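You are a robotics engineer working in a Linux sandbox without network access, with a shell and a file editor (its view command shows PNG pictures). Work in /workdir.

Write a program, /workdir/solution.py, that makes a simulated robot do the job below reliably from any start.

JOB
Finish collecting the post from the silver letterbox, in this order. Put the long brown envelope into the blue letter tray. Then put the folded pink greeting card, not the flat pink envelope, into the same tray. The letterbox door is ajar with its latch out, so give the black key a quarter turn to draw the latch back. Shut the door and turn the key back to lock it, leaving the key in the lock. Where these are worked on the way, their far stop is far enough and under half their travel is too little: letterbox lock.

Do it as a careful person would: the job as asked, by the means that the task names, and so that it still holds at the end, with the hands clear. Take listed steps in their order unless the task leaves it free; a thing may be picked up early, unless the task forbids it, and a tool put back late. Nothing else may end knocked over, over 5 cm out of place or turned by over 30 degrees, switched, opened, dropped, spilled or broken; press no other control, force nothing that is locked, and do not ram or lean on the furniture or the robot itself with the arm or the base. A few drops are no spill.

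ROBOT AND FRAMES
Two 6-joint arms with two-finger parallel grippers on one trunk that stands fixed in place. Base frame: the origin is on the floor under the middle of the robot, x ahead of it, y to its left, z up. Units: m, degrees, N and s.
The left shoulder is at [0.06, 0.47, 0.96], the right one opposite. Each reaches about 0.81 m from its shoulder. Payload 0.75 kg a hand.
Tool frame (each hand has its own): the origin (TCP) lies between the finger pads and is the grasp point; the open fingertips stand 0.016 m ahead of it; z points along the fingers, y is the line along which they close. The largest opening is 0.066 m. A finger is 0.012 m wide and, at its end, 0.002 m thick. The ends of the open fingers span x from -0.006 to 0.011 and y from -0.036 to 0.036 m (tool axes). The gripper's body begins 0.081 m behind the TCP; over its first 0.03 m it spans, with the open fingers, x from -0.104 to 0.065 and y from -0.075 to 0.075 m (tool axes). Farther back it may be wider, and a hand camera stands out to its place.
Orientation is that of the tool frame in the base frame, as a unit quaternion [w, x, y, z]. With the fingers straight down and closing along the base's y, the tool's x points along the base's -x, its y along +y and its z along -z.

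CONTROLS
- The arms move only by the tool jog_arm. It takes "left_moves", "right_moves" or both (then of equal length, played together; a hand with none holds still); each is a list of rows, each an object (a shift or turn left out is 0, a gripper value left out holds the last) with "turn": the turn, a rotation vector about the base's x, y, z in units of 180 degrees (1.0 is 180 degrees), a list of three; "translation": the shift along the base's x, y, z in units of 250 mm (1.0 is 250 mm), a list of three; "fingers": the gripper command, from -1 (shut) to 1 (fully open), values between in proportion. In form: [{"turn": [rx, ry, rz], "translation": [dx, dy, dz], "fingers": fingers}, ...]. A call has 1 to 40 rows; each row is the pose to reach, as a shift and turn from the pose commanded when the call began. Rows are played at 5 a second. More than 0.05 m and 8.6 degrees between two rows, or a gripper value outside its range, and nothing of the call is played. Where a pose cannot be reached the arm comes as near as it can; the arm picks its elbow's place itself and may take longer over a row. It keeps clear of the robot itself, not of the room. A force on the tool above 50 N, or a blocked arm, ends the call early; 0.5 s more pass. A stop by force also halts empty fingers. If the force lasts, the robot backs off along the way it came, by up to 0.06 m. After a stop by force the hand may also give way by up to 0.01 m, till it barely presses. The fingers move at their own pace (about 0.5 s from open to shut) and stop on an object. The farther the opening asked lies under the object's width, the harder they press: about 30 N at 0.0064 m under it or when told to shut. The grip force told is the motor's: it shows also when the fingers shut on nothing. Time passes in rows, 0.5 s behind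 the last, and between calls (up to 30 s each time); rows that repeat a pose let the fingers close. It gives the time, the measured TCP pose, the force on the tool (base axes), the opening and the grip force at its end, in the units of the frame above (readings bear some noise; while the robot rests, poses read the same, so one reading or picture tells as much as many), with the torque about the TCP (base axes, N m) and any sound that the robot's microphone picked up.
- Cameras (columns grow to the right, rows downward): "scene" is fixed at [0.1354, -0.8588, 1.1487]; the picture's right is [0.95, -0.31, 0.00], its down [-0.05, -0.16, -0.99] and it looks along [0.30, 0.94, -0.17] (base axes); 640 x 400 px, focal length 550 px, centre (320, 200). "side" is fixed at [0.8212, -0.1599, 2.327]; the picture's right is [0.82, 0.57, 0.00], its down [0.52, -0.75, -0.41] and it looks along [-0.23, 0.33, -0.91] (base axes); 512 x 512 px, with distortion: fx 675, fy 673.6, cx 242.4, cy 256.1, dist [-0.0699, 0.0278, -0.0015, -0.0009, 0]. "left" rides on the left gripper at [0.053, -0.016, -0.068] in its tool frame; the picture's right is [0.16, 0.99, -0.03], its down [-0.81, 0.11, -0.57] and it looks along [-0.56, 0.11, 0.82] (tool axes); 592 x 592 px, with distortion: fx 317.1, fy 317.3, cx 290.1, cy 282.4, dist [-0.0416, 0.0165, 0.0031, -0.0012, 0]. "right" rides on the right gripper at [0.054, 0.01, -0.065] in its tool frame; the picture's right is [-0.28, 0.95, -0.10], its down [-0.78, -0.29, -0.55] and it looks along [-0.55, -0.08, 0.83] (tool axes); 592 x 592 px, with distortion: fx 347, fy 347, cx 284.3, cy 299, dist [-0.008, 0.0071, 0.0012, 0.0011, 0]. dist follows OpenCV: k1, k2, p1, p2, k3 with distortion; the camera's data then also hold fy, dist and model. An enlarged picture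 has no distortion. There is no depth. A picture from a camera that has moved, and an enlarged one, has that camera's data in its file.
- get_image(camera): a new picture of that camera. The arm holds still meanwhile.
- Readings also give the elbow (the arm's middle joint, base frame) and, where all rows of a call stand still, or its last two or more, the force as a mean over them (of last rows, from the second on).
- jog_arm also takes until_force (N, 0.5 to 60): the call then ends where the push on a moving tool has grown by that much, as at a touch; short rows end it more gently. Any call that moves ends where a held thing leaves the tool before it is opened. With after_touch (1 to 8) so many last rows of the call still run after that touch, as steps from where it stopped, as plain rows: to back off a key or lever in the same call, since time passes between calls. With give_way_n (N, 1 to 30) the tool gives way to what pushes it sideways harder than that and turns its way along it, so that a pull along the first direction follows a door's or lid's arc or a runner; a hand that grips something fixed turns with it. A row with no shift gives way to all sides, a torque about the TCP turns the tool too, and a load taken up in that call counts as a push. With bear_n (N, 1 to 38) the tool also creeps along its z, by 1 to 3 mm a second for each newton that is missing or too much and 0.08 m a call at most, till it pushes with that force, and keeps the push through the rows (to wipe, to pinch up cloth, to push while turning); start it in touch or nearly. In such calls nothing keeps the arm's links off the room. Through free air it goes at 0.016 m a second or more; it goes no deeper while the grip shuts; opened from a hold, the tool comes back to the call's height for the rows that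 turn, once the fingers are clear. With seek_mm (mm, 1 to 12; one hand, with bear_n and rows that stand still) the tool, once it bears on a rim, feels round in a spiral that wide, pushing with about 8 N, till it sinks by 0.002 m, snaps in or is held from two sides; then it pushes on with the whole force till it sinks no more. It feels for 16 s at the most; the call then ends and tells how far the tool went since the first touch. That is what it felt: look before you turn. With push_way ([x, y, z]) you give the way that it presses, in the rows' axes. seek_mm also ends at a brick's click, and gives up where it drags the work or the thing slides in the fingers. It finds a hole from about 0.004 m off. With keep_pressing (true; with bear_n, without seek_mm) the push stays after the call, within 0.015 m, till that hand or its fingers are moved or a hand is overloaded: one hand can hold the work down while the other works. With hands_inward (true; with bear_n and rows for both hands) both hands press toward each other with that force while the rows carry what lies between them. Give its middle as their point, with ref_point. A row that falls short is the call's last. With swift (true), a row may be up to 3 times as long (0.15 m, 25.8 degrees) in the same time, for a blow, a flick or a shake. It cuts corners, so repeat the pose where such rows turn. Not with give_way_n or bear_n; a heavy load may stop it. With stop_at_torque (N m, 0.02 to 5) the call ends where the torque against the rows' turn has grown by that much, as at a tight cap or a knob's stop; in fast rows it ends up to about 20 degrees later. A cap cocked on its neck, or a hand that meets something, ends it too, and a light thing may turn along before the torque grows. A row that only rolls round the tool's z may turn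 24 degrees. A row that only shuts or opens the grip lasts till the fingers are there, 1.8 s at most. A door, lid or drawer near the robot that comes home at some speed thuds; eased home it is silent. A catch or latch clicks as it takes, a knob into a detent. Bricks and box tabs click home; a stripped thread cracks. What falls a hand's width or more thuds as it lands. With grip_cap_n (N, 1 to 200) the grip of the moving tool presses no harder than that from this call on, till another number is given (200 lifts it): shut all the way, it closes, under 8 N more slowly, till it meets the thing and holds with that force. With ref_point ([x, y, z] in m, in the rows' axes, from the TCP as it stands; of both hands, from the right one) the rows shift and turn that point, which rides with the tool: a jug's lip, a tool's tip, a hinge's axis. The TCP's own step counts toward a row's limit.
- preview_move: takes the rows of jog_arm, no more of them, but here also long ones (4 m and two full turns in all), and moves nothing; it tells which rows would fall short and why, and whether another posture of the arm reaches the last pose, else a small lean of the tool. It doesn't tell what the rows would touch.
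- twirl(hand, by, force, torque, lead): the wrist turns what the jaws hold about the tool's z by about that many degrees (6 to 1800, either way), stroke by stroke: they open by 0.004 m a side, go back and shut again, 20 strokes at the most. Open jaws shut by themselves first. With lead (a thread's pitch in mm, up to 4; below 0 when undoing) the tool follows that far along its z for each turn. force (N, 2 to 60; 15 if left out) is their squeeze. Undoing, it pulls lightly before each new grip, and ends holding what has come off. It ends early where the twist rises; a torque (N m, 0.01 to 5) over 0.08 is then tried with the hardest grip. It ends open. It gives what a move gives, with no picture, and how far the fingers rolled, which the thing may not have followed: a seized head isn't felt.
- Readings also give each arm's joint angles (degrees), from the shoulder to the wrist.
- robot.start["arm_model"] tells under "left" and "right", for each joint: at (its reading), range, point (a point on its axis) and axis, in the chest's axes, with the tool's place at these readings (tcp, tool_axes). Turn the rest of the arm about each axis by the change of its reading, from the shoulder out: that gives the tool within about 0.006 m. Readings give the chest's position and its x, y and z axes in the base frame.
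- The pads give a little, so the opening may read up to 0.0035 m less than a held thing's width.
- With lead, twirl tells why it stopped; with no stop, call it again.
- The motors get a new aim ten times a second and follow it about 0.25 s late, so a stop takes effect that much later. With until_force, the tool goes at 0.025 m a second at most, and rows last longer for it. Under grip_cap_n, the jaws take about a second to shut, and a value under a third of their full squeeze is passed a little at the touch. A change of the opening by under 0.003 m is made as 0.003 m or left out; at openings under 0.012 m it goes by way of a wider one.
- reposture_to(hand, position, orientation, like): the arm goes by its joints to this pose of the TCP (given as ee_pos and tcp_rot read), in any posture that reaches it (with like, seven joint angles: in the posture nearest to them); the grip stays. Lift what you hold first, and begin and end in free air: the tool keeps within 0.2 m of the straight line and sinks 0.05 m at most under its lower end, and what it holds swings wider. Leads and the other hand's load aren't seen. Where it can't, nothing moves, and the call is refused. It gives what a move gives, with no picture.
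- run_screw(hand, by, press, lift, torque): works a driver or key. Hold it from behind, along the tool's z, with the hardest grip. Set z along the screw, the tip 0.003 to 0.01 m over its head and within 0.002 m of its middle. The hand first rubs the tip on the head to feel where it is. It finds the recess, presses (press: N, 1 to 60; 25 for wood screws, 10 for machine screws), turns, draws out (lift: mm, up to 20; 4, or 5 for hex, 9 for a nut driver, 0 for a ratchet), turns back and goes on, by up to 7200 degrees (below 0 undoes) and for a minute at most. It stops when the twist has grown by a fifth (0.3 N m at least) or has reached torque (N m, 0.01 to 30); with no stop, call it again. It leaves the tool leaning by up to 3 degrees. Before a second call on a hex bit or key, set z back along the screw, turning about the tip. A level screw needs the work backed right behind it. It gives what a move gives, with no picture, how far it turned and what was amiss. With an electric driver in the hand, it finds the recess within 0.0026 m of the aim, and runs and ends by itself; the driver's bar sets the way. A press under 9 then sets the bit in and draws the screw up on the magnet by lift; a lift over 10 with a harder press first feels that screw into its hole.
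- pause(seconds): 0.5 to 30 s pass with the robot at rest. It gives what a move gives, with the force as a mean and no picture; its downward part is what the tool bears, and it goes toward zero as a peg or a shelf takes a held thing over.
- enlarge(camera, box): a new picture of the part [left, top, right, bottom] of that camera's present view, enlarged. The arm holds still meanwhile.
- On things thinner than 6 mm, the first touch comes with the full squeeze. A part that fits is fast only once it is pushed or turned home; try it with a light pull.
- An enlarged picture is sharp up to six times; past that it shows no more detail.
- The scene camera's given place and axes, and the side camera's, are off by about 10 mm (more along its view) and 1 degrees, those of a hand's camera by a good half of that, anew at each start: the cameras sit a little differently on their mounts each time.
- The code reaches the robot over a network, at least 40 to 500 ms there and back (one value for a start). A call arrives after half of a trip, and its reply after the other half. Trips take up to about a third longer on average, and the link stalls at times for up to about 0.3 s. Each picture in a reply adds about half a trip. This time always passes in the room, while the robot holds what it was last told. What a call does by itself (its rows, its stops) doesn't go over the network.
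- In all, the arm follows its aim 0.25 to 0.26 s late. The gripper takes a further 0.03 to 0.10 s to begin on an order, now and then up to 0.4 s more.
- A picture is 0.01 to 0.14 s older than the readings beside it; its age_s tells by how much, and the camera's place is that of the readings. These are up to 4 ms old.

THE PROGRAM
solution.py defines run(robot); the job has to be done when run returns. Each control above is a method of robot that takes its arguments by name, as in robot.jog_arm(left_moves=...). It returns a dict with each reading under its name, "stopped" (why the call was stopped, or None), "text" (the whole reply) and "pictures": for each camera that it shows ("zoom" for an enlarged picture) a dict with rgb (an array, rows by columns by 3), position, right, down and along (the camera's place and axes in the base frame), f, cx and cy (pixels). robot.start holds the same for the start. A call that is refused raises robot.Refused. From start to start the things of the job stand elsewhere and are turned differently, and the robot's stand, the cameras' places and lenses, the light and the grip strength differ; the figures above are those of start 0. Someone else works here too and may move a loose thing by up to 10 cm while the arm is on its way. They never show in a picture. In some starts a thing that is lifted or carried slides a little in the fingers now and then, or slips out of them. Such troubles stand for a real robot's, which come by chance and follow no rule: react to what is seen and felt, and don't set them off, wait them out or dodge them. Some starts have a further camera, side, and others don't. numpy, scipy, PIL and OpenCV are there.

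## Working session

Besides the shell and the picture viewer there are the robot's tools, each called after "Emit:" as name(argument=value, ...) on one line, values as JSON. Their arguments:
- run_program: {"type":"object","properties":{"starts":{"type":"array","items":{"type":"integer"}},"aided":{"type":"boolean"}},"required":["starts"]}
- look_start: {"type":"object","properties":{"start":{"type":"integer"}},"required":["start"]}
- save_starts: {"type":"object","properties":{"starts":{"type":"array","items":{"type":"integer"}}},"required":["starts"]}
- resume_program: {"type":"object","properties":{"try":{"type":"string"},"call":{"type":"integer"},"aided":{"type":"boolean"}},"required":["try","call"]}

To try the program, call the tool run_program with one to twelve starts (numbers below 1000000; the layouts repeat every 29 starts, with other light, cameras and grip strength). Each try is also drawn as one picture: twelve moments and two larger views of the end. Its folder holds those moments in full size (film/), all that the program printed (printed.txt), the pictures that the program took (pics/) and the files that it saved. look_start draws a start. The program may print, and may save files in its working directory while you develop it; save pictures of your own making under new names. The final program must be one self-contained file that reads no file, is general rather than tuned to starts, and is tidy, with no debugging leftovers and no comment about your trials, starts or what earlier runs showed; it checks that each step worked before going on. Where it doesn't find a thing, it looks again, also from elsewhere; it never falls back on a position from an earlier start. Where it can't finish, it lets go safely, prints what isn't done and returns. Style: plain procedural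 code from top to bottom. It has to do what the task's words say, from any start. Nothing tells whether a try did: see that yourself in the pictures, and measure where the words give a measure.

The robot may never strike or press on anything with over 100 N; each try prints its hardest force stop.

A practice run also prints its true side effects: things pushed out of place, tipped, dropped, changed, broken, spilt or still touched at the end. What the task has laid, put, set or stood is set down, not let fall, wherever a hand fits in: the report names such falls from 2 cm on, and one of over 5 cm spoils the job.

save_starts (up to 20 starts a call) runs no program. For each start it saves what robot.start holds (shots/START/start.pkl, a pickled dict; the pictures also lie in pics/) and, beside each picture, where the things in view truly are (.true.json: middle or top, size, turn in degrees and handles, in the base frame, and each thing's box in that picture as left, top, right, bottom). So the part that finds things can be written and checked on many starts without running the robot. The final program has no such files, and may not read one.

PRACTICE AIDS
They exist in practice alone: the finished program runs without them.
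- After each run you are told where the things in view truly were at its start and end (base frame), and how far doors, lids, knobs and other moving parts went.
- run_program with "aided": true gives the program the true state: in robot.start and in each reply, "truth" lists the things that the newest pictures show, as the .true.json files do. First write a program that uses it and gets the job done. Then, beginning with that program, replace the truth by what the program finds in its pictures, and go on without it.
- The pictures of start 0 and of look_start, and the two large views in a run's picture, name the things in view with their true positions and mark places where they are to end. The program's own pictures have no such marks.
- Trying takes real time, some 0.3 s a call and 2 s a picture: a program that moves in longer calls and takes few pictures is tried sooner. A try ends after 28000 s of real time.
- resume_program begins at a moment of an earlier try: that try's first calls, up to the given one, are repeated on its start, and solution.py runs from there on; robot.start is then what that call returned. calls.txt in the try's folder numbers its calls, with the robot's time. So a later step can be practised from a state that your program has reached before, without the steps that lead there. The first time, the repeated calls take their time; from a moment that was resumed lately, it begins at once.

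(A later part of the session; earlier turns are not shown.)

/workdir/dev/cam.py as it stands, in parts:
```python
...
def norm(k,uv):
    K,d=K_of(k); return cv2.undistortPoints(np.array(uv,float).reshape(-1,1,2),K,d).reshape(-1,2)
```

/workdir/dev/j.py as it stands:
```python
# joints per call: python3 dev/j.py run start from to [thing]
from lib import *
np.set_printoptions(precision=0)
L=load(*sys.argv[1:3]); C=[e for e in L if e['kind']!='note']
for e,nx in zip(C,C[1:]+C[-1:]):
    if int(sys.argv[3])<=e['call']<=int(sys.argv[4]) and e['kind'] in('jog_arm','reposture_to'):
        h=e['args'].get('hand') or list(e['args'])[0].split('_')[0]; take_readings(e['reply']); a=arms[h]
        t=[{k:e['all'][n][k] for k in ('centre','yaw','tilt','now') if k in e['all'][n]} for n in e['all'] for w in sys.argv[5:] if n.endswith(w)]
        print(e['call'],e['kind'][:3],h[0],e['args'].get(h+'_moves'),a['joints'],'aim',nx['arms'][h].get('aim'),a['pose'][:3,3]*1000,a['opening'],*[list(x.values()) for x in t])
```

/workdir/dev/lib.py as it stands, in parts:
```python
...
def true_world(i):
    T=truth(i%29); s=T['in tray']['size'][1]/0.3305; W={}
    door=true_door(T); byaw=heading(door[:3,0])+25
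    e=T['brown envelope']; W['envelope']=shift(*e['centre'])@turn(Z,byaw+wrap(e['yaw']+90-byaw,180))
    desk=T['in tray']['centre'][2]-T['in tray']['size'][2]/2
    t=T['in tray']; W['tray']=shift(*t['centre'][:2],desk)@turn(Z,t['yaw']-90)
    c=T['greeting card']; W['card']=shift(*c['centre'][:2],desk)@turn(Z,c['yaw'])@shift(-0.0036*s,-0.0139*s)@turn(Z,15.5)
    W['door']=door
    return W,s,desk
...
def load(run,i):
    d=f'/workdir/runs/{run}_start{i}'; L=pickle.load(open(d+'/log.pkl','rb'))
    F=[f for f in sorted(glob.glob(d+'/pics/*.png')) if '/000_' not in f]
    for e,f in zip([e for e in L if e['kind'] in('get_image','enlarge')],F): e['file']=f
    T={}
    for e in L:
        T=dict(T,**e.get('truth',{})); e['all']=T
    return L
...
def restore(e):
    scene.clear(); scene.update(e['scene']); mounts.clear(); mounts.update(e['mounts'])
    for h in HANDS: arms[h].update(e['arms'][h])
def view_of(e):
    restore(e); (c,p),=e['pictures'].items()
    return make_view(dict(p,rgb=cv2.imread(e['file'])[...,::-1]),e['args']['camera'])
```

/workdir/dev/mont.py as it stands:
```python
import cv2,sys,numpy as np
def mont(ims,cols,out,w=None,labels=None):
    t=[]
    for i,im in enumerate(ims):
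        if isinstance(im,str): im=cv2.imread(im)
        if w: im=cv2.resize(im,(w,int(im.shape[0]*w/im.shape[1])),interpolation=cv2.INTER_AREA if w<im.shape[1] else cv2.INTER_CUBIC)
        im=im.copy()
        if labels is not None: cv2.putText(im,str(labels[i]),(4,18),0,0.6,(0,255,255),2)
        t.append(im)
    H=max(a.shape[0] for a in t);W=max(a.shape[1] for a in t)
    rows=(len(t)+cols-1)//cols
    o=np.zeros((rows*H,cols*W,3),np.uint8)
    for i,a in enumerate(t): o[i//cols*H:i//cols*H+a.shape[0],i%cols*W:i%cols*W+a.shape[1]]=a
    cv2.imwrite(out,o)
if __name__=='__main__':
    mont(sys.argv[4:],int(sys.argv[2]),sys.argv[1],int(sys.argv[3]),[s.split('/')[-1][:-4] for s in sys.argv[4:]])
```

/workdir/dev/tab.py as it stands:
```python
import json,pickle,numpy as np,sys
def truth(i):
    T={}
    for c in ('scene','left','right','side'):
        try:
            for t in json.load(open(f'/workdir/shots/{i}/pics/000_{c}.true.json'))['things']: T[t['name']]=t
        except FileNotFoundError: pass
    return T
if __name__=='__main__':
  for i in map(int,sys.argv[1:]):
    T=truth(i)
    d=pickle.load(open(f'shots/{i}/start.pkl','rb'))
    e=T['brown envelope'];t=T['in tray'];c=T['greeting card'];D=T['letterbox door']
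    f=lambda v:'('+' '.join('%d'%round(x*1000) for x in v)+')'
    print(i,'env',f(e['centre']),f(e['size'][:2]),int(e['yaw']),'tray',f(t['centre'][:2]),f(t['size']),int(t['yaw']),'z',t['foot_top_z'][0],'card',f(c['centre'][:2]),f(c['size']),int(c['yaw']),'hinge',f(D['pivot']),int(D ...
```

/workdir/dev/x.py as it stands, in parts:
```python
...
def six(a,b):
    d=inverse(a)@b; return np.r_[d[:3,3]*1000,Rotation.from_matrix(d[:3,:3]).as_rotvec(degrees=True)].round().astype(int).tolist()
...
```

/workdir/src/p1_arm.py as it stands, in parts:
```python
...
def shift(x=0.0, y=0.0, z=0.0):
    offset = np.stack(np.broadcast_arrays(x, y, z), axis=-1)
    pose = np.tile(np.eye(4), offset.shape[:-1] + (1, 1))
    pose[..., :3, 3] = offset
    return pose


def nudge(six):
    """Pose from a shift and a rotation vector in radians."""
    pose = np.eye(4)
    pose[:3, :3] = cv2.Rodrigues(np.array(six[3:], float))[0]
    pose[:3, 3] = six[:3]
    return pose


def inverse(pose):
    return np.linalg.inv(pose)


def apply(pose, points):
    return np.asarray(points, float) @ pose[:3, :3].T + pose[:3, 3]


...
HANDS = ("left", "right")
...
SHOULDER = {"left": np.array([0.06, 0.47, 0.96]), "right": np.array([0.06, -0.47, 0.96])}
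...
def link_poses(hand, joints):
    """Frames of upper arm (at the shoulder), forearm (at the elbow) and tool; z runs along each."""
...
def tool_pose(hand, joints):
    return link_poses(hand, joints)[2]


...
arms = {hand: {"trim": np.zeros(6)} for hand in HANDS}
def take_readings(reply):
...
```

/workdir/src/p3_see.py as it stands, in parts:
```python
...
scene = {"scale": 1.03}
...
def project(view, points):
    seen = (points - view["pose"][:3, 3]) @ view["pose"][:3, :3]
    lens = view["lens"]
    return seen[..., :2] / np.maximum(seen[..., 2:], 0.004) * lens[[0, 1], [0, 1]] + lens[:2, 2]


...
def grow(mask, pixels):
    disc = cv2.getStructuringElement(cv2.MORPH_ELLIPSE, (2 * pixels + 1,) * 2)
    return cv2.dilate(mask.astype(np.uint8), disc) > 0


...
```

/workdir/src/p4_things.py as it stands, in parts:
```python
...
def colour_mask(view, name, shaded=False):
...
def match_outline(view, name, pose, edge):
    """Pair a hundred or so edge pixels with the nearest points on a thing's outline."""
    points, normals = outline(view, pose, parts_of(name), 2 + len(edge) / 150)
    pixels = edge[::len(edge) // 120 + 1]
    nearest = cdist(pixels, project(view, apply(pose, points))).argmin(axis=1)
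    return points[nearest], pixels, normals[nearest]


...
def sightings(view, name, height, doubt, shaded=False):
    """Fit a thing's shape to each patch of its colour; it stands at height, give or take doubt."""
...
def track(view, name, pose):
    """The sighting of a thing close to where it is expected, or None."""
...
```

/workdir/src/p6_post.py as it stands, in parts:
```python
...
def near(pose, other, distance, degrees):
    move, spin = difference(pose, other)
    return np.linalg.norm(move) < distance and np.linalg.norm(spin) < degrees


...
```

```bash
cd /workdir
cat > dev/a22.py <<'E'
from lib import *
def gather(r,i):
    L=load(r,i); W,s,desk=true_world(int(i)); T0=L[0]['truth']; D={h:[] for h in HANDS}
    for e in L:
        if e['kind']!='get_image' or e['args']['camera'] not in HANDS: continue
        e['mounts']=[x for x in L if 'mounts' in x][-1]['mounts']
        v=view_of(e); scene['scale']=s; h=v['camera']
        if v['opening']<0.005:
            for n in ('envelope','card'): v['blind']|=grow(colour_mask(v,n,True),5)
        for n,tn in (('tray','in tray'),('card','greeting card'),('envelope','brown envelope')):
            if tn not in e['truth'] or np.abs(np.subtract(e['truth'][tn]['centre'],truth(int(i))[tn]['centre'])).max()>0.0015: continue
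            F=[f for f in sightings(v,n,W[n][2,3],0.03,True)+[track(v,n,W[n])] if f and f['score']>0.7 and near(f['pose'],W[n],0.1,12)]
            if F:
                f=max(F,key=lambda f:f['score']); D[h].append(({k:v[k] for k in('pose','tool','lens')},arms[h]['joints'],W[n],match_outline(v,n,f['pose'],f['edge']),f['pose'],n,e['call']))
    return D
A={}
for a in sys.argv[1:]:
    A[a]=gather(*a.split(':'))
pickle.dump(A,open('tmp/cal_%s.pkl'%sys.argv[1].replace(':','_'),'wb'))
E
python3 dev/a22.py 017:5 017:2 015:0 016:3 & python3 dev/a22.py 017:8 015:4 015:10 017:1; wait
cat > dev/a23.py <<'E'
from lib import *
A={}
for f in glob.glob('tmp/cal_*.pkl'): A.update(pickle.load(open(f,'rb')))
def torques(h,q):
    def U(q):
        u,f,t=link_poses(h,q); return 9.81*(0.8*apply(u,[0,0,.2])[2]+0.75*apply(f,[0,0,.19])[2]+0.75*apply(t,[0.0,0,-.11])[2])
    return np.array([(U(q-d)-U(q+d))/np.radians(.2) for d in .1*np.eye(6)])
for a,D in A.items():
  for h,d in D.items():
    if len(d)<5: continue
    def res(x,mode,split=False):
        R=[]
        for v,q,W,m,P,n,c in d:
            t=torques(h,q); dq=x[:6]+(mode>1)*x[6:12]*np.tanh(t/0.08)
            C=tool_pose(h,q+dq*(mode>0))@inverse(tool_pose(h,q))
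            v2=dict(v,pose=C@v['pose']); pts=m[0][::6]
            R.append((project(v2,apply(W,pts))-project(v,apply(P,pts))).ravel()/v['lens'][0,0]*57.3/np.sqrt(len(pts)))
        return R if split else np.r_[np.concatenate(R),x*0.2]
    print(a,h[0],len(d),end=' ')
    for mode in (0,1,2):
        x=least_squares(res,np.zeros(12),args=(mode,)).x; R=[np.linalg.norm(r) for r in res(x,mode,True)]
        print('| rms %.1f max %.1f'%(np.sqrt(np.mean(np.square(R))),max(R)),x[:6*mode] if mode else '',end=' ')
    print()
E
python3 dev/a23.py
```

```text
017:8 l 14 | rms 3.9 max 5.2  | rms 1.0 max 2.3 [-0.9  0.2 -0.3  3.2  1.  -2.1] | rms 0.9 max 2.3 [-0.9  1.1 -0.3  3.2  1.  -2.2  0.  -0.8 -0.3  0.4  0.2  0. ] 
017:8 r 5 | rms 3.0 max 4.7  | rms 1.1 max 1.5 [ 1.8 -3.6  3.3 -0.2 -0.3  3.8] | rms 1.1 max 1.5 [ 1.7 -1.9  1.8 -0.1 -0.4  3.8  0.  -1.9  1.8 -0.6 -0.1  0. ] 
015:4 l 8 | rms 4.6 max 8.3  | rms 2.1 max 4.7 [-0.4 -0.5  0.5  2.  -1.3  2. ] | rms 2.1 max 4.6 [-0.3 -0.3  0.4  1.9 -1.1  2.   0.  -0.3  0.4 -0.1 -0.6  0. ] 
015:10 l 16 | rms 4.9 max 15.3  | rms 2.9 max 6.1 [-1.9  0.9  0.1  0.  -0.8 -5.3] | rms 2.4 max 4.6 [-3.  -0.1  0.7  1.4 -2.1 -5.  -0.  -0.1  0.7 -4.2  0.7  0. ] 
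017:1 l 5 | rms 0.7 max 1.2  | rms 0.5 max 0.7 [-0.3 -0.2  0.4  0.5 -0.1  0.3] | rms 0.3 max 0.4 [-0.  -0.1  0.2  0.7 -0.   0.9 -0.  -0.1  0.2  0.9  0.   0. ] 
017:1 r 8 | rms 3.3 max 4.9  | rms 0.6 max 0.8 [-1.5  0.2  0.5  2.1  0.7 -1.9] | rms 0.5 max 0.9 [-1.5  0.2  0.1  2.1  1.  -2.  -0.   0.2  0.1  0.2 -0.4  0. ] 
017:5 l 12 | rms 8.1 max 13.8  | rms 0.8 max 1.9 [-0.9  1.1 -1.5  4.1  3.3  3.1] | rms 0.8 max 1.8 [-0.9  1.3 -0.7  4.1  3.2  3.1  0.  -0.3 -0.7 -0.1  0.   0. ] 
017:5 r 10 | rms 4.4 max 8.6  | rms 1.2 max 2.0 [ 0.2  3.1 -5.6  1.6  4.5  0.5] | rms 1.1 max 1.7 [ 0.3  1.3 -2.3  1.5  3.2  0.5  0.   1.3 -2.3 -0.5  1.5  0. ] 
017:2 l 17 | rms 5.7 max 13.9  | rms 3.0 max 6.7 [-2.5 -0.3  0.1  1.3 -0.6 -0.9] | rms 2.9 max 7.2 [-2.8 -1.3 -0.   1.5 -0.4 -1.1  0.   0.7 -0.  -0.2  0.8  0. ] 
015:0 l 11 | rms 4.8 max 8.2  | rms 3.3 max 7.7 [ 0.9 -1.1  0.9  1.1  0.7  2. ] | rms 3.3 max 7.5 [ 0.7 -0.5  0.5  1.4  1.9  2.3 -0.  -0.5  0.5 -1.  -1.4  0. ] 
016:3 l 11 | rms 3.8 max 9.2  | rms 2.9 max 6.9 [ 0.1 -1.3  0.8  0.4 -0.4  4. ] | rms 2.7 max 6.9 [ 0.8 -0.5 -0.2 -0.5  0.6  3.8 -0.  -0.5 -0.2  2.  -0.1  0. ] 
```

```bash
cd /workdir && cat >> dev/a23.py <<'E'
    if max(R)>4:
        print('   ',*['%d%s:%.1f'%(k[6],k[5][0],r) for k,r in zip(d,R)])
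        print('   ',*['%d%s:%s'%(k[6],k[5][0],six(k[2],k[4]).round().astype(int)) for k in d[:9]])
E
python3 dev/a23.py | grep -v '^01[567]:[851] '
```

```text
015:4 l 8 | rms 4.6 max 8.3  | rms 2.1 max 4.7 [-0.4 -0.5  0.5  2.  -1.3  2. ] | rms 2.1 max 4.6 [-0.3 -0.3  0.4  1.9 -1.1  2.   0.  -0.3  0.4 -0.1 -0.6  0. ] 
    3t:1.2 3e:0.4 5t:1.1 14e:0.7 16e:4.6 32c:1.3 34c:1.6 36c:2.4
    3t:[  0  11 -35   0   3   1] 3e:[ -4   8 -16  -1   2   1] 5t:[-12 -16 -19   0   1   1] 14e:[13  5 10 -2  1  2] 16e:[ 8 -3  4  0  1 -8] 32c:[15 20  0  4  1  3] 34c:[12 16  0  4  1  3] 36c:[11 15  1  4  1  3]
015:10 l 16 | rms 4.9 max 15.3  | rms 2.9 max 6.1 [-1.9  0.9  0.1  0.  -0.8 -5.3] | rms 2.4 max 4.6 [-3.  -0.1  0.7  1.4 -2.1 -5.  -0.  -0.1  0.7 -4.2  0.7  0. ] 
    3c:1.1 3e:1.8 5t:1.5 5e:1.3 14t:1.6 18t:1.6 22c:2.0 22e:1.7 26c:1.5 30t:1.7 30e:1.4 35e:4.6 37e:1.9 39e:4.4 55c:2.6 57c:3.8
    3c:[-10   9   3   0   0  -3] 3e:[ -2 -10  -4   0   0  -3] 5t:[-3  3  3  0  1 -2] 5e:[-9 -6 -4  0  1 -2] 14t:[-8 -3 -7  0  1 -2] 18t:[-13 -12  -3   0   1  -2] 22c:[-6  5 -6  0  1 -4] 22e:[-6 -8 -4  0  0 -3] 26c:[-7 15 -4  0  1 -3]
017:2 l 17 | rms 5.7 max 13.9  | rms 3.0 max 6.7 [-2.5 -0.3  0.1  1.3 -0.6 -0.9] | rms 2.9 max 7.2 [-2.8 -1.3 -0.   1.5 -0.4 -1.1  0.   0.7 -0.  -0.2  0.8  0. ] 
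    3e:1.4 5e:1.6 14t:1.6 14e:2.6 16c:1.3 16e:2.3 18c:1.2 18e:2.2 20e:6.1 22e:7.2 29t:1.4 37c:1.4 39c:1.5 41c:1.6 43c:2.4 45c:3.1 52t:1.7
    3e:[-5  1 -9  0  0  0] 5e:[-4 -5 -2 -1  1  0] 14t:[  0 -15 -10   0   0   0] 14e:[ 3 -8  3  0  0  0] 16c:[ 2 37 18  1  0  1] 16e:[ 5 -2  8 -2  0  1] 18c:[-1 37 18  1  0  1] 18e:[ 5 -1  9 -2  0  1] 20e:[ 1 -4  4  0  0 -7]
015:0 l 11 | rms 4.8 max 8.2  | rms 3.3 max 7.7 [ 0.9 -1.1  0.9  1.1  0.7  2. ] | rms 3.3 max 7.5 [ 0.7 -0.5  0.5  1.4  1.9  2.3 -0.  -0.5  0.5 -1.  -1.4  0. ] 
    3c:0.7 3e:2.6 5t:2.5 5e:1.9 14c:3.0 14e:2.2 16e:3.3 18e:7.5 31c:2.4 33c:2.2 35c:3.3
    3c:[-8 21  3  1  0  0] 3e:[-1 -2 -1  0  0  1] 5t:[14 -4 -8  0  1  1] 5e:[ 6 -4  5 -1  0  1] 14c:[-8 36  8  0 -1  2] 14e:[-7  1  3 -1  1  0] 16e:[-7 -4  3  0 -1 -7] 18e:[ -9   2   1   1  -2 -11] 31c:[ 2 27 12  0  1  2]
016:3 l 11 | rms 3.8 max 9.2  | rms 2.9 max 6.9 [ 0.1 -1.3  0.8  0.4 -0.4  4. ] | rms 2.7 max 6.9 [ 0.8 -0.5 -0.2 -0.5  0.6  3.8 -0.  -0.5 -0.2  2.  -0.1  0. ] 
    3c:0.3 5c:1.0 5e:0.6 14t:1.2 14e:0.6 16e:1.5 18e:6.9 20e:4.6 38c:1.3 40c:1.5 42c:2.1
    3c:[-7 10  4 -1  1  5] 5c:[24 13 -8  0  0  4] 5e:[  0   6 -13   0   0   4] 14t:[ -6   3 -30   0   1   5] 14e:[12  3 -7  0  0  5] 16e:[12 -3 -2 -2  2  2] 18e:[-8  9  3 -1  2  6] 20e:[20 -8 -2 -2  3  3] 38c:[-4 -2 -6  1  0  4]
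```

```bash
cd /workdir && python3 dev/a22.py 017:6 017:28 016:5 & cd /workdir; python3 dev/a22.py 017:22 016:2 016:22; wait
cat > dev/a23.py <<'E'
from lib import *
A={}
for f in glob.glob('tmp/cal_*.pkl'):
    for a,D in pickle.load(open(f,'rb')).items():
        for h,d in D.items():
            K=A.setdefault((int(a.split(':')[1]),h),[])
            for k in d:
                e=k[0]['pose'][:3,3]-k[4][:3,3]
                if e[2]/np.linalg.norm(e)>0.35 and not any(k[5]==o[5] and np.abs(k[1]-o[1]).max()<3 for o in K): K.append(k)
def torques(h,q):
    def U(q):
        u,f,t=link_poses(h,q); return 9.81*(0.8*apply(u,[0,0,.2])[2]+0.75*apply(f,[0,0,.19])[2]+0.75*apply(t,[0.0,0,-.11])[2])
    return np.array([(U(q-d)-U(q+d))/np.radians(.2) for d in .1*np.eye(6)])
XX=[];RR=[]
for (a,h),d in sorted(A.items()):
    if len(d)<7: continue
    TQ=[torques(h,k[1]) for k in d]
    def res(x,mode,split=False):
        R=[]
        for (v,q,W,m,P,n,c),t in zip(d,TQ):
            dq=x[:6]+('b' in mode)*x[6:12]*np.tanh(t/0.08)*0.5+('c' in mode)*x[12:18]*t/[1,6,3,1,1,1]
            C=tool_pose(h,q+dq)@inverse(tool_pose(h,q))
            if 's' in mode: C=shift(*SHOULDER[h])@nudge(x[24:30]*([.003]*3+[.005]*3))@shift(*-SHOULDER[h])@C
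            v2=dict(v,pose=C@v['pose']@nudge(('m' in mode)*x[18:24]*([.002]*3+[.005]*3))); pts=m[0][::6]
            R.append((project(v2,apply(W,pts))-project(v,apply(P,pts))).ravel()/v['lens'][0,0]*57.3/np.sqrt(len(pts)))
        return R if split else np.r_[np.concatenate(R),x*0.2]
    print(a,h[0],len(d),end=' '); rr=[]
    for mode in ('','b','c','m','s','cm'):
        x=least_squares(res,np.zeros(30),args=(mode,),max_nfev=8).x; R=[np.linalg.norm(r) for r in res(x,mode,True)]
        rr.append(np.sqrt(np.mean(np.square(R)))); print('|%s %.1f'%(mode,rr[-1]),end=' ')
        if mode=='c': xc=x
    print(xc[:6],xc[13:17]); RR.append(rr); XX.append(xc)
print(np.mean(RR,0).round(2).tolist()); print(np.mean(XX,0)[:18],np.std(XX,0)[:18])
E
python3 dev/a23.py
```

```text
0 l 8 | 1.2 |b 1.1 |c 1.0 |m 1.0 |s 0.6 |cm 0.9 [ 2.3  1.9 -0.3 -0.3  1.   2.7] [-0.9 -0.6 -1.6 -2.5]
1 r 8 | 0.6 |b 0.5 |c 0.5 |m 0.5 |s 0.5 |cm 0.5 [-1.5 -0.2 -0.4  2.1  1.  -1.9] [ 0.8  0.5  0.5 -1. ]
2 l 12 | 1.5 |b 1.0 |c 1.1 |m 1.0 |s 0.8 |cm 0.8 [-3.8 -1.2  0.6  2.9 -0.1 -2.1] [ 1.2 -0.9 -0.7  3.9]
3 l 9 | 0.9 |b 0.7 |c 0.6 |m 0.4 |s 0.6 |cm 0.4 [ 0.1 -0.4  1.7  0.1  1.6  3.9] [ 0.8 -3.4  1.9  0.3]
5 l 14 | 0.5 |b 0.5 |c 0.5 |m 0.5 |s 0.4 |cm 0.4 [-0.9  1.4 -1.   4.2  3.3  3.2] [-0.1 -0.5 -0.4 -0.2]
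5 r 13 | 1.2 |b 1.0 |c 1.1 |m 1.1 |s 0.9 |cm 1.0 [ 0.3  3.6 -2.9  1.6  3.8  0.5] [-0.7 -1.8 -1.5  1.8]
6 r 7 | 1.2 |b 1.1 |c 1.1 |m 1.1 |s 0.9 |cm 1.1 [ 0.4 -0.9 -0.3  0.1  1.  -0.5] [ 1.  -0.6  2.6  0.1]
8 l 9 | 0.7 |b 0.6 |c 0.6 |m 0.7 |s 0.6 |cm 0.6 [-2.1 -0.2  0.6  3.7  0.9 -3.3] [-0.1 -0.3  1.8  0.8]
10 l 14 | 2.3 |b 1.5 |c 1.4 |m 1.4 |s 0.9 |cm 1.3 [-4.4 -2.9  1.8  2.4 -2.3 -5.7] [ 2.8 -0.  -5.  11.2]
22 r 12 | 1.1 |b 1.1 |c 1.0 |m 0.8 |s 0.8 |cm 0.7 [-1.5  0.4  2.2  1.3  0.1 -1.7] [ 0.2 -2.4  0.4  0.5]
[1.11, 0.91, 0.89, 0.85, 0.69, 0.77]
[-1.1  0.2  0.2  1.8  1.  -0.5 -0.   0.   0.  -0.  -0.   0.  -0.   0.5 -1.  -0.2  1.5  0. ] [1.9 1.7 1.5 1.5 1.6 2.9 0.  0.  0.  0.  0.  0.  0.  1.  1.1 2.1 3.6 0. ]
```

```bash
cd /workdir && sed -i "s/for mode in ('','b','c','m','s','cm'):/for mode in ('s','sm','sc','sb'):/; s/if mode=='c': xc=x/if mode=='s': xc=x/; s/print(xc\[:6\],xc\[13:17\])/print(xc[:6],xc[24:27]*10,xc[27:30]*.29)/; s/(\[.003\]\*3+\[.005\]\*3))@shift(\*-SH/([.01]*3+[.005]*3))@shift(*-SH/" dev/a23.py && python3 dev/a23.py
```

```text
0 l 8 |s 0.6 |sm 0.6 |sc 0.6 |sb 0.6 [ 2.3 -0.2  0.9 -0.1  1.   2.1] [  9.3 -12.8  -1.5] [ 0.1 -0.4  0.2]
1 r 8 |s 0.5 |sm 0.4 |sc 0.3 |sb 0.4 [-0.2  0.7 -0.6  2.1  0.9 -0.9] [-1.4 -9.8 -1.5] [-0.1 -0.1 -0. ]
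2 l 12 |s 0.8 |sm 0.5 |sc 0.7 |sb 0.7 [-2.2  0.8 -2.6  1.6  1.2 -1.1] [-9.5  1.3 -1.5] [ 0.2  0.3 -0.2]
3 l 9 |s 0.6 |sm 0.4 |sc 0.5 |sb 0.5 [ 0.6 -0.1 -1.6  0.2  1.2  4.3] [-1.4 -4.3 -1.3] [-0.1  0.3  0. ]
5 l 14 |s 0.4 |sm 0.4 |sc 0.4 |sb 0.4 [-0.9  0.8 -0.9  4.1  3.2  3.2] [ 4.4 -1.8  3.2] [ 0.4  0.1 -0.1]
5 r 13 |s 0.8 |sm 0.8 |sc 0.8 |sb 0.8 [ 0.6 -1.2  1.8  1.8  1.6  0.8] [17.4  8.3 -8.5] [ 0.1 -0.8  0.1]
6 r 7 |s 0.7 |sm 0.7 |sc 0.6 |sb 0.7 [-0.7  1.8 -1.1 -1.5 -0.1 -2.3] [-20.3  17.4  21.1] [-0.3  0.2 -0.1]
8 l 9 |s 0.6 |sm 0.6 |sc 0.6 |sb 0.6 [-2.2  0.3 -0.4  3.7  1.  -3.1] [-4.2  4.2  1.2] [ 0.3 -0.1 -0.2]
10 l 14 |s 0.9 |sm 0.8 |sc 0.7 |sb 0.8 [-2.6  3.  -2.4  1.2 -0.4 -3.9] [-15.5   9.9   5.5] [-0.8 -0.2 -0.2]
22 r 12 |s 0.8 |sm 0.6 |sc 0.7 |sb 0.8 [-0.3  1.8 -1.4  1.   0.5 -1.3] [-6.2 -7.4  9.3] [ 0.1  0.2 -0. ]
[0.67, 0.57, 0.58, 0.62]
[-0.6  0.8 -0.8  1.4  1.  -0.2 -0.   0.   0.   0.   0.  -0.  -0.  -0.   0.   0.   0.  -0. ] [1.4 1.1 1.3 1.6 0.9 2.6 0.  0.  0.  0.  0.  0.  0.  0.  0.  0.  0.  0. ]
```

```bash
cd /workdir && sed -i "s/for mode in ('s','sm','sc','sb'):/for mode in ('','m','c','b','s'):/; s/if mode=='s': xc=x/if mode=='c': xc=x/; s/print(xc\[:6\],xc\[24:27\]\*10,xc\[27:30\]\*.29)/print(xc[:6],xc[13:17],xc[30:]*30)/; s/np.zeros(30)/np.zeros(32)/; s/apply(W,pts)/apply(W@shift(*x[30:]*.03*(n=='card')),pts)/" dev/a23.py && python3 dev/a23.py
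```

```text
0 l 8 | 0.4 |m 0.4 |c 0.4 |b 0.4 |s 0.4 [-0.1 -0.1 -0.3  0.3  1.   1. ] [ 0.3  0.3  0.  -0.3] [ 6.8 25. ]
1 r 8 | 0.4 |m 0.4 |c 0.3 |b 0.4 |s 0.4 [-0.3 -0.2 -0.6  2.1  1.1 -0.6] [1.1 0.3 0.3 0.2] [-0.7  8.2]
2 l 12 | 0.5 |m 0.4 |c 0.5 |b 0.4 |s 0.4 [ 0.7 -0.4  0.8  0.8  0.2  1.6] [ 0.4 -1.1  0.5  0.4] [-9.7 29.7]
3 l 9 | 0.6 |m 0.4 |c 0.5 |b 0.5 |s 0.5 [ 0.1 -0.8  0.2  0.2  1.   4.2] [ 0.5 -0.8  1.2  0.8] [-4.7  1.2]
5 l 14 | 0.5 |m 0.5 |c 0.5 |b 0.5 |s 0.4 [-0.9  1.4 -1.   4.2  3.3  3.2] [-0.1 -0.5 -0.4 -0.2] [0. 0.]
5 r 13 | 0.7 |m 0.6 |c 0.7 |b 0.7 |s 0.6 [-1.2 -0.4 -0.2  1.8  1.2 -0.2] [-0.3  1.2 -1.1  0.6] [-4.9 20.5]
6 r 7 | 0.5 |m 0.5 |c 0.5 |b 0.5 |s 0.5 [ 0.6 -1.   0.5 -1.3  0.3 -2.5] [ 0.5 -0.   0.6  0.2] [ 6.  20.4]
8 l 9 | 0.6 |m 0.6 |c 0.6 |b 0.5 |s 0.6 [-1.6  0.9 -0.5  3.4  1.8 -2.8] [-0.  -1.   0.7  0.7] [ 3.1 32.9]
10 l 14 | 0.4 |m 0.3 |c 0.3 |b 0.3 |s 0.3 [-0.4 -0.7  0.1  1.1 -0.9 -2.3] [ 0.8  0.4 -0.4  0.1] [-5.8 21.7]
22 r 12 | 0.6 |m 0.6 |c 0.6 |b 0.6 |s 0.6 [-0.4 -0.7  1.2  1.   0.4 -1.1] [ 0.7 -0.9 -0.4 -0.5] [ 1.6 10.4]
[0.53, 0.47, 0.48, 0.49, 0.46]
[-0.3 -0.2  0.   1.3  0.9  0.1 -0.  -0.  -0.  -0.  -0.  -0.   0.   0.4 -0.2  0.1  0.2  0. ] [0.7 0.7 0.6 1.5 1.1 2.3 0.  0.  0.  0.  0.  0.  0.  0.4 0.7 0.7 0.4 0. ]
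```

```bash
cd /workdir
python3 - <<'E'
import sys; sys.path.insert(0,'dev')
from lib import *
np.set_printoptions(precision=0)
for i in (1,2,5,6,8,22,28):
    L=load('017',i); prev=None
    for k,e in enumerate(L):
        if e['kind']=='note' and 'REFUSED' in e['text']:
            h=list(prev['args'])[0].split('_')[0] if prev['kind']=='jog_arm' else prev['args']['camera']
            if prev['kind']=='jog_arm': take_readings(prev['reply'])
            else: restore(prev)
            print(i,'REF',h,arms[h]['joints'],arms[h]['opening'],arms[h]['pose'][:3,3]*1000)
        if e['kind']=='reposture_to' and e['call']>10:
            h=e['args']['hand']; take_readings(e['reply']); print(i,'ok ',h,e['arms'][h]['joints'],arms[h]['joints'],arms[h]['opening'])
        if e['kind']!='note': prev=e
E
python3 dev/j.py 017 28 24 38 envelope
```

```text
1 ok  left [-35.  11.  55. -86.  23.  26.] [ -52.   24.   47. -129.  -24.   38.] 0.066
1 ok  left [-40.   9.  97. -70. -24.   1.] [-28.   1.  89. -47.  19.   0.] 0.0301
1 REF left [-41.  -9.  66.  59.  24. -56.] 0.0006 [ 440.  232. 1492.]
6 REF right [  14.  -29.   94. -101.   23.  -46.] 0.0 [ 406. -461. 1470.]
8 ok  left [-9.  6. 85. 70. 21. -1.] [-13.  15.  91. 101. -20.  -2.] 0.066
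8 ok  left [-34.  11.  74.  53. -24.  31.] [-64.   0.  74.  37.  24.  10.] 0.0
8 REF left [-67. -16.  62. -52.  25.  92.] 0.0006 [ 140.  115. 1560.]
22 REF right [  23.   14.   56. -100.   25.   14.] 0.0 [ 624. -321. 1414.]
28 ok  left [-41.  56.   9. -56.  26. -39.] [ -56.   32.   30. -131.  -24.   36.] 0.0659
28 ok  left [ -54.   25.   41. -136.  -21.   53.] [-37.  13.  49. -93.  22.  36.] 0.0659
28 ok  left [-47.  13.  49. -94.  21.  36.] [ -57.   25.   41. -136.  -21.   53.] 0.0659
28 ok  left [ -54.   25.   41. -136.  -21.   52.] [-37.  12.  49. -94.  22.  37.] 0.0659
28 ok  left [-47.  13.  49. -94.  21.  36.] [ -57.   26.   41. -136.  -21.   54.] 0.0659
28 ok  left [ -54.   25.   40. -137.  -22.   54.] [-37.  13.  49. -96.  22.  38.] 0.0659
28 ok  left [-47.  13.  49. -95.  21.  37.] [ -57.   26.   40. -136.  -21.   54.] 0.0659
28 ok  left [ -54.   26.   40. -136.  -22.   52.] [-37.  13.  48. -94.  22.  36.] 0.0659
25 jog r 19 [  47.   21.   86. -108.   35.   24.] aim [  47.   20.   87. -109.   34.   24.] [ 560.  -95. 1119.] 0.0 [[0.591, -0.217, 1.116], -110.0, 7]
26 jog r 4 [  46.   26.   87. -117.   35.   35.] aim [  45.   26.   86. -118.   36.   35.] [ 577.  -91. 1069.] 0.0 [[0.609, -0.212, 1.067], -109.0, 7]
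27 jog r 2 [  45.   28.   88. -120.   37.   39.] aim [  45.   28.   88. -121.   37.   39.] [ 579.  -90. 1051.] 0.0 [[0.61, -0.211, 1.054], -109.0, 2]
28 jog r 3 [  45.   28.   88. -120.   37.   39.] aim [  45.   27.   87. -121.   37.   39.] [ 579.  -90. 1050.] 0.03 [[0.61, -0.211, 1.051], -109.0, 0]
29 jog r 17 [ 49.  12.  83. -47.  43. -32.] aim [ 49.  10.  82. -46.  43. -32.] [ 498. -110. 1107.] 0.03 [[0.61, -0.211, 1.051], -109.0, 0]
30 jog r 20 [  0. -16.  70.  -1. 117.   0.] aim [ -0. -15.  70.  -0. 117.   0.] [ 310. -470. 1241.] 0.03 [[0.61, -0.211, 1.051], -109.0, 0]
31 jog l 21 [-46.  40.  34. -31.  50. -60.] aim [-46.  39.  33. -31.  49. -60.] [ 480.  -77. 1145.] 0.0659 [[0.61, -0.211, 1.051], -109.0, 0]
33 jog l 4 [-37.  52.  15. -26.  60. -62.] aim [-37.  51.  14. -26.  60. -63.] [ 575.  -13. 1111.] 0.0659 [[0.61, -0.211, 1.051], -109.0, 0]
35 jog l 17 [ -38.   47.   53. -102.   26.   14.] aim [ -38.   47.   53. -103.   26.   15.] [ 592.  -46. 1055.] 0.042 [[0.61, -0.211, 1.051], -109.0, 0]
37 jog l 10 [-39.  68.  22. -63.  27. -29.] aim [-40.  68.  19. -61.  27. -31.] [612. -86. 980.] 0.0424 [[0.568, -0.172, 1.036], -137.0, 47]
38 jog l 8 [-39.  68.  22. -64.  27. -28.] aim [-40.  68.  19. -61.  27. -31.] [610. -87. 975.] 0.042 [[0.421, -0.091, 0.745], 113.0, 0]
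```

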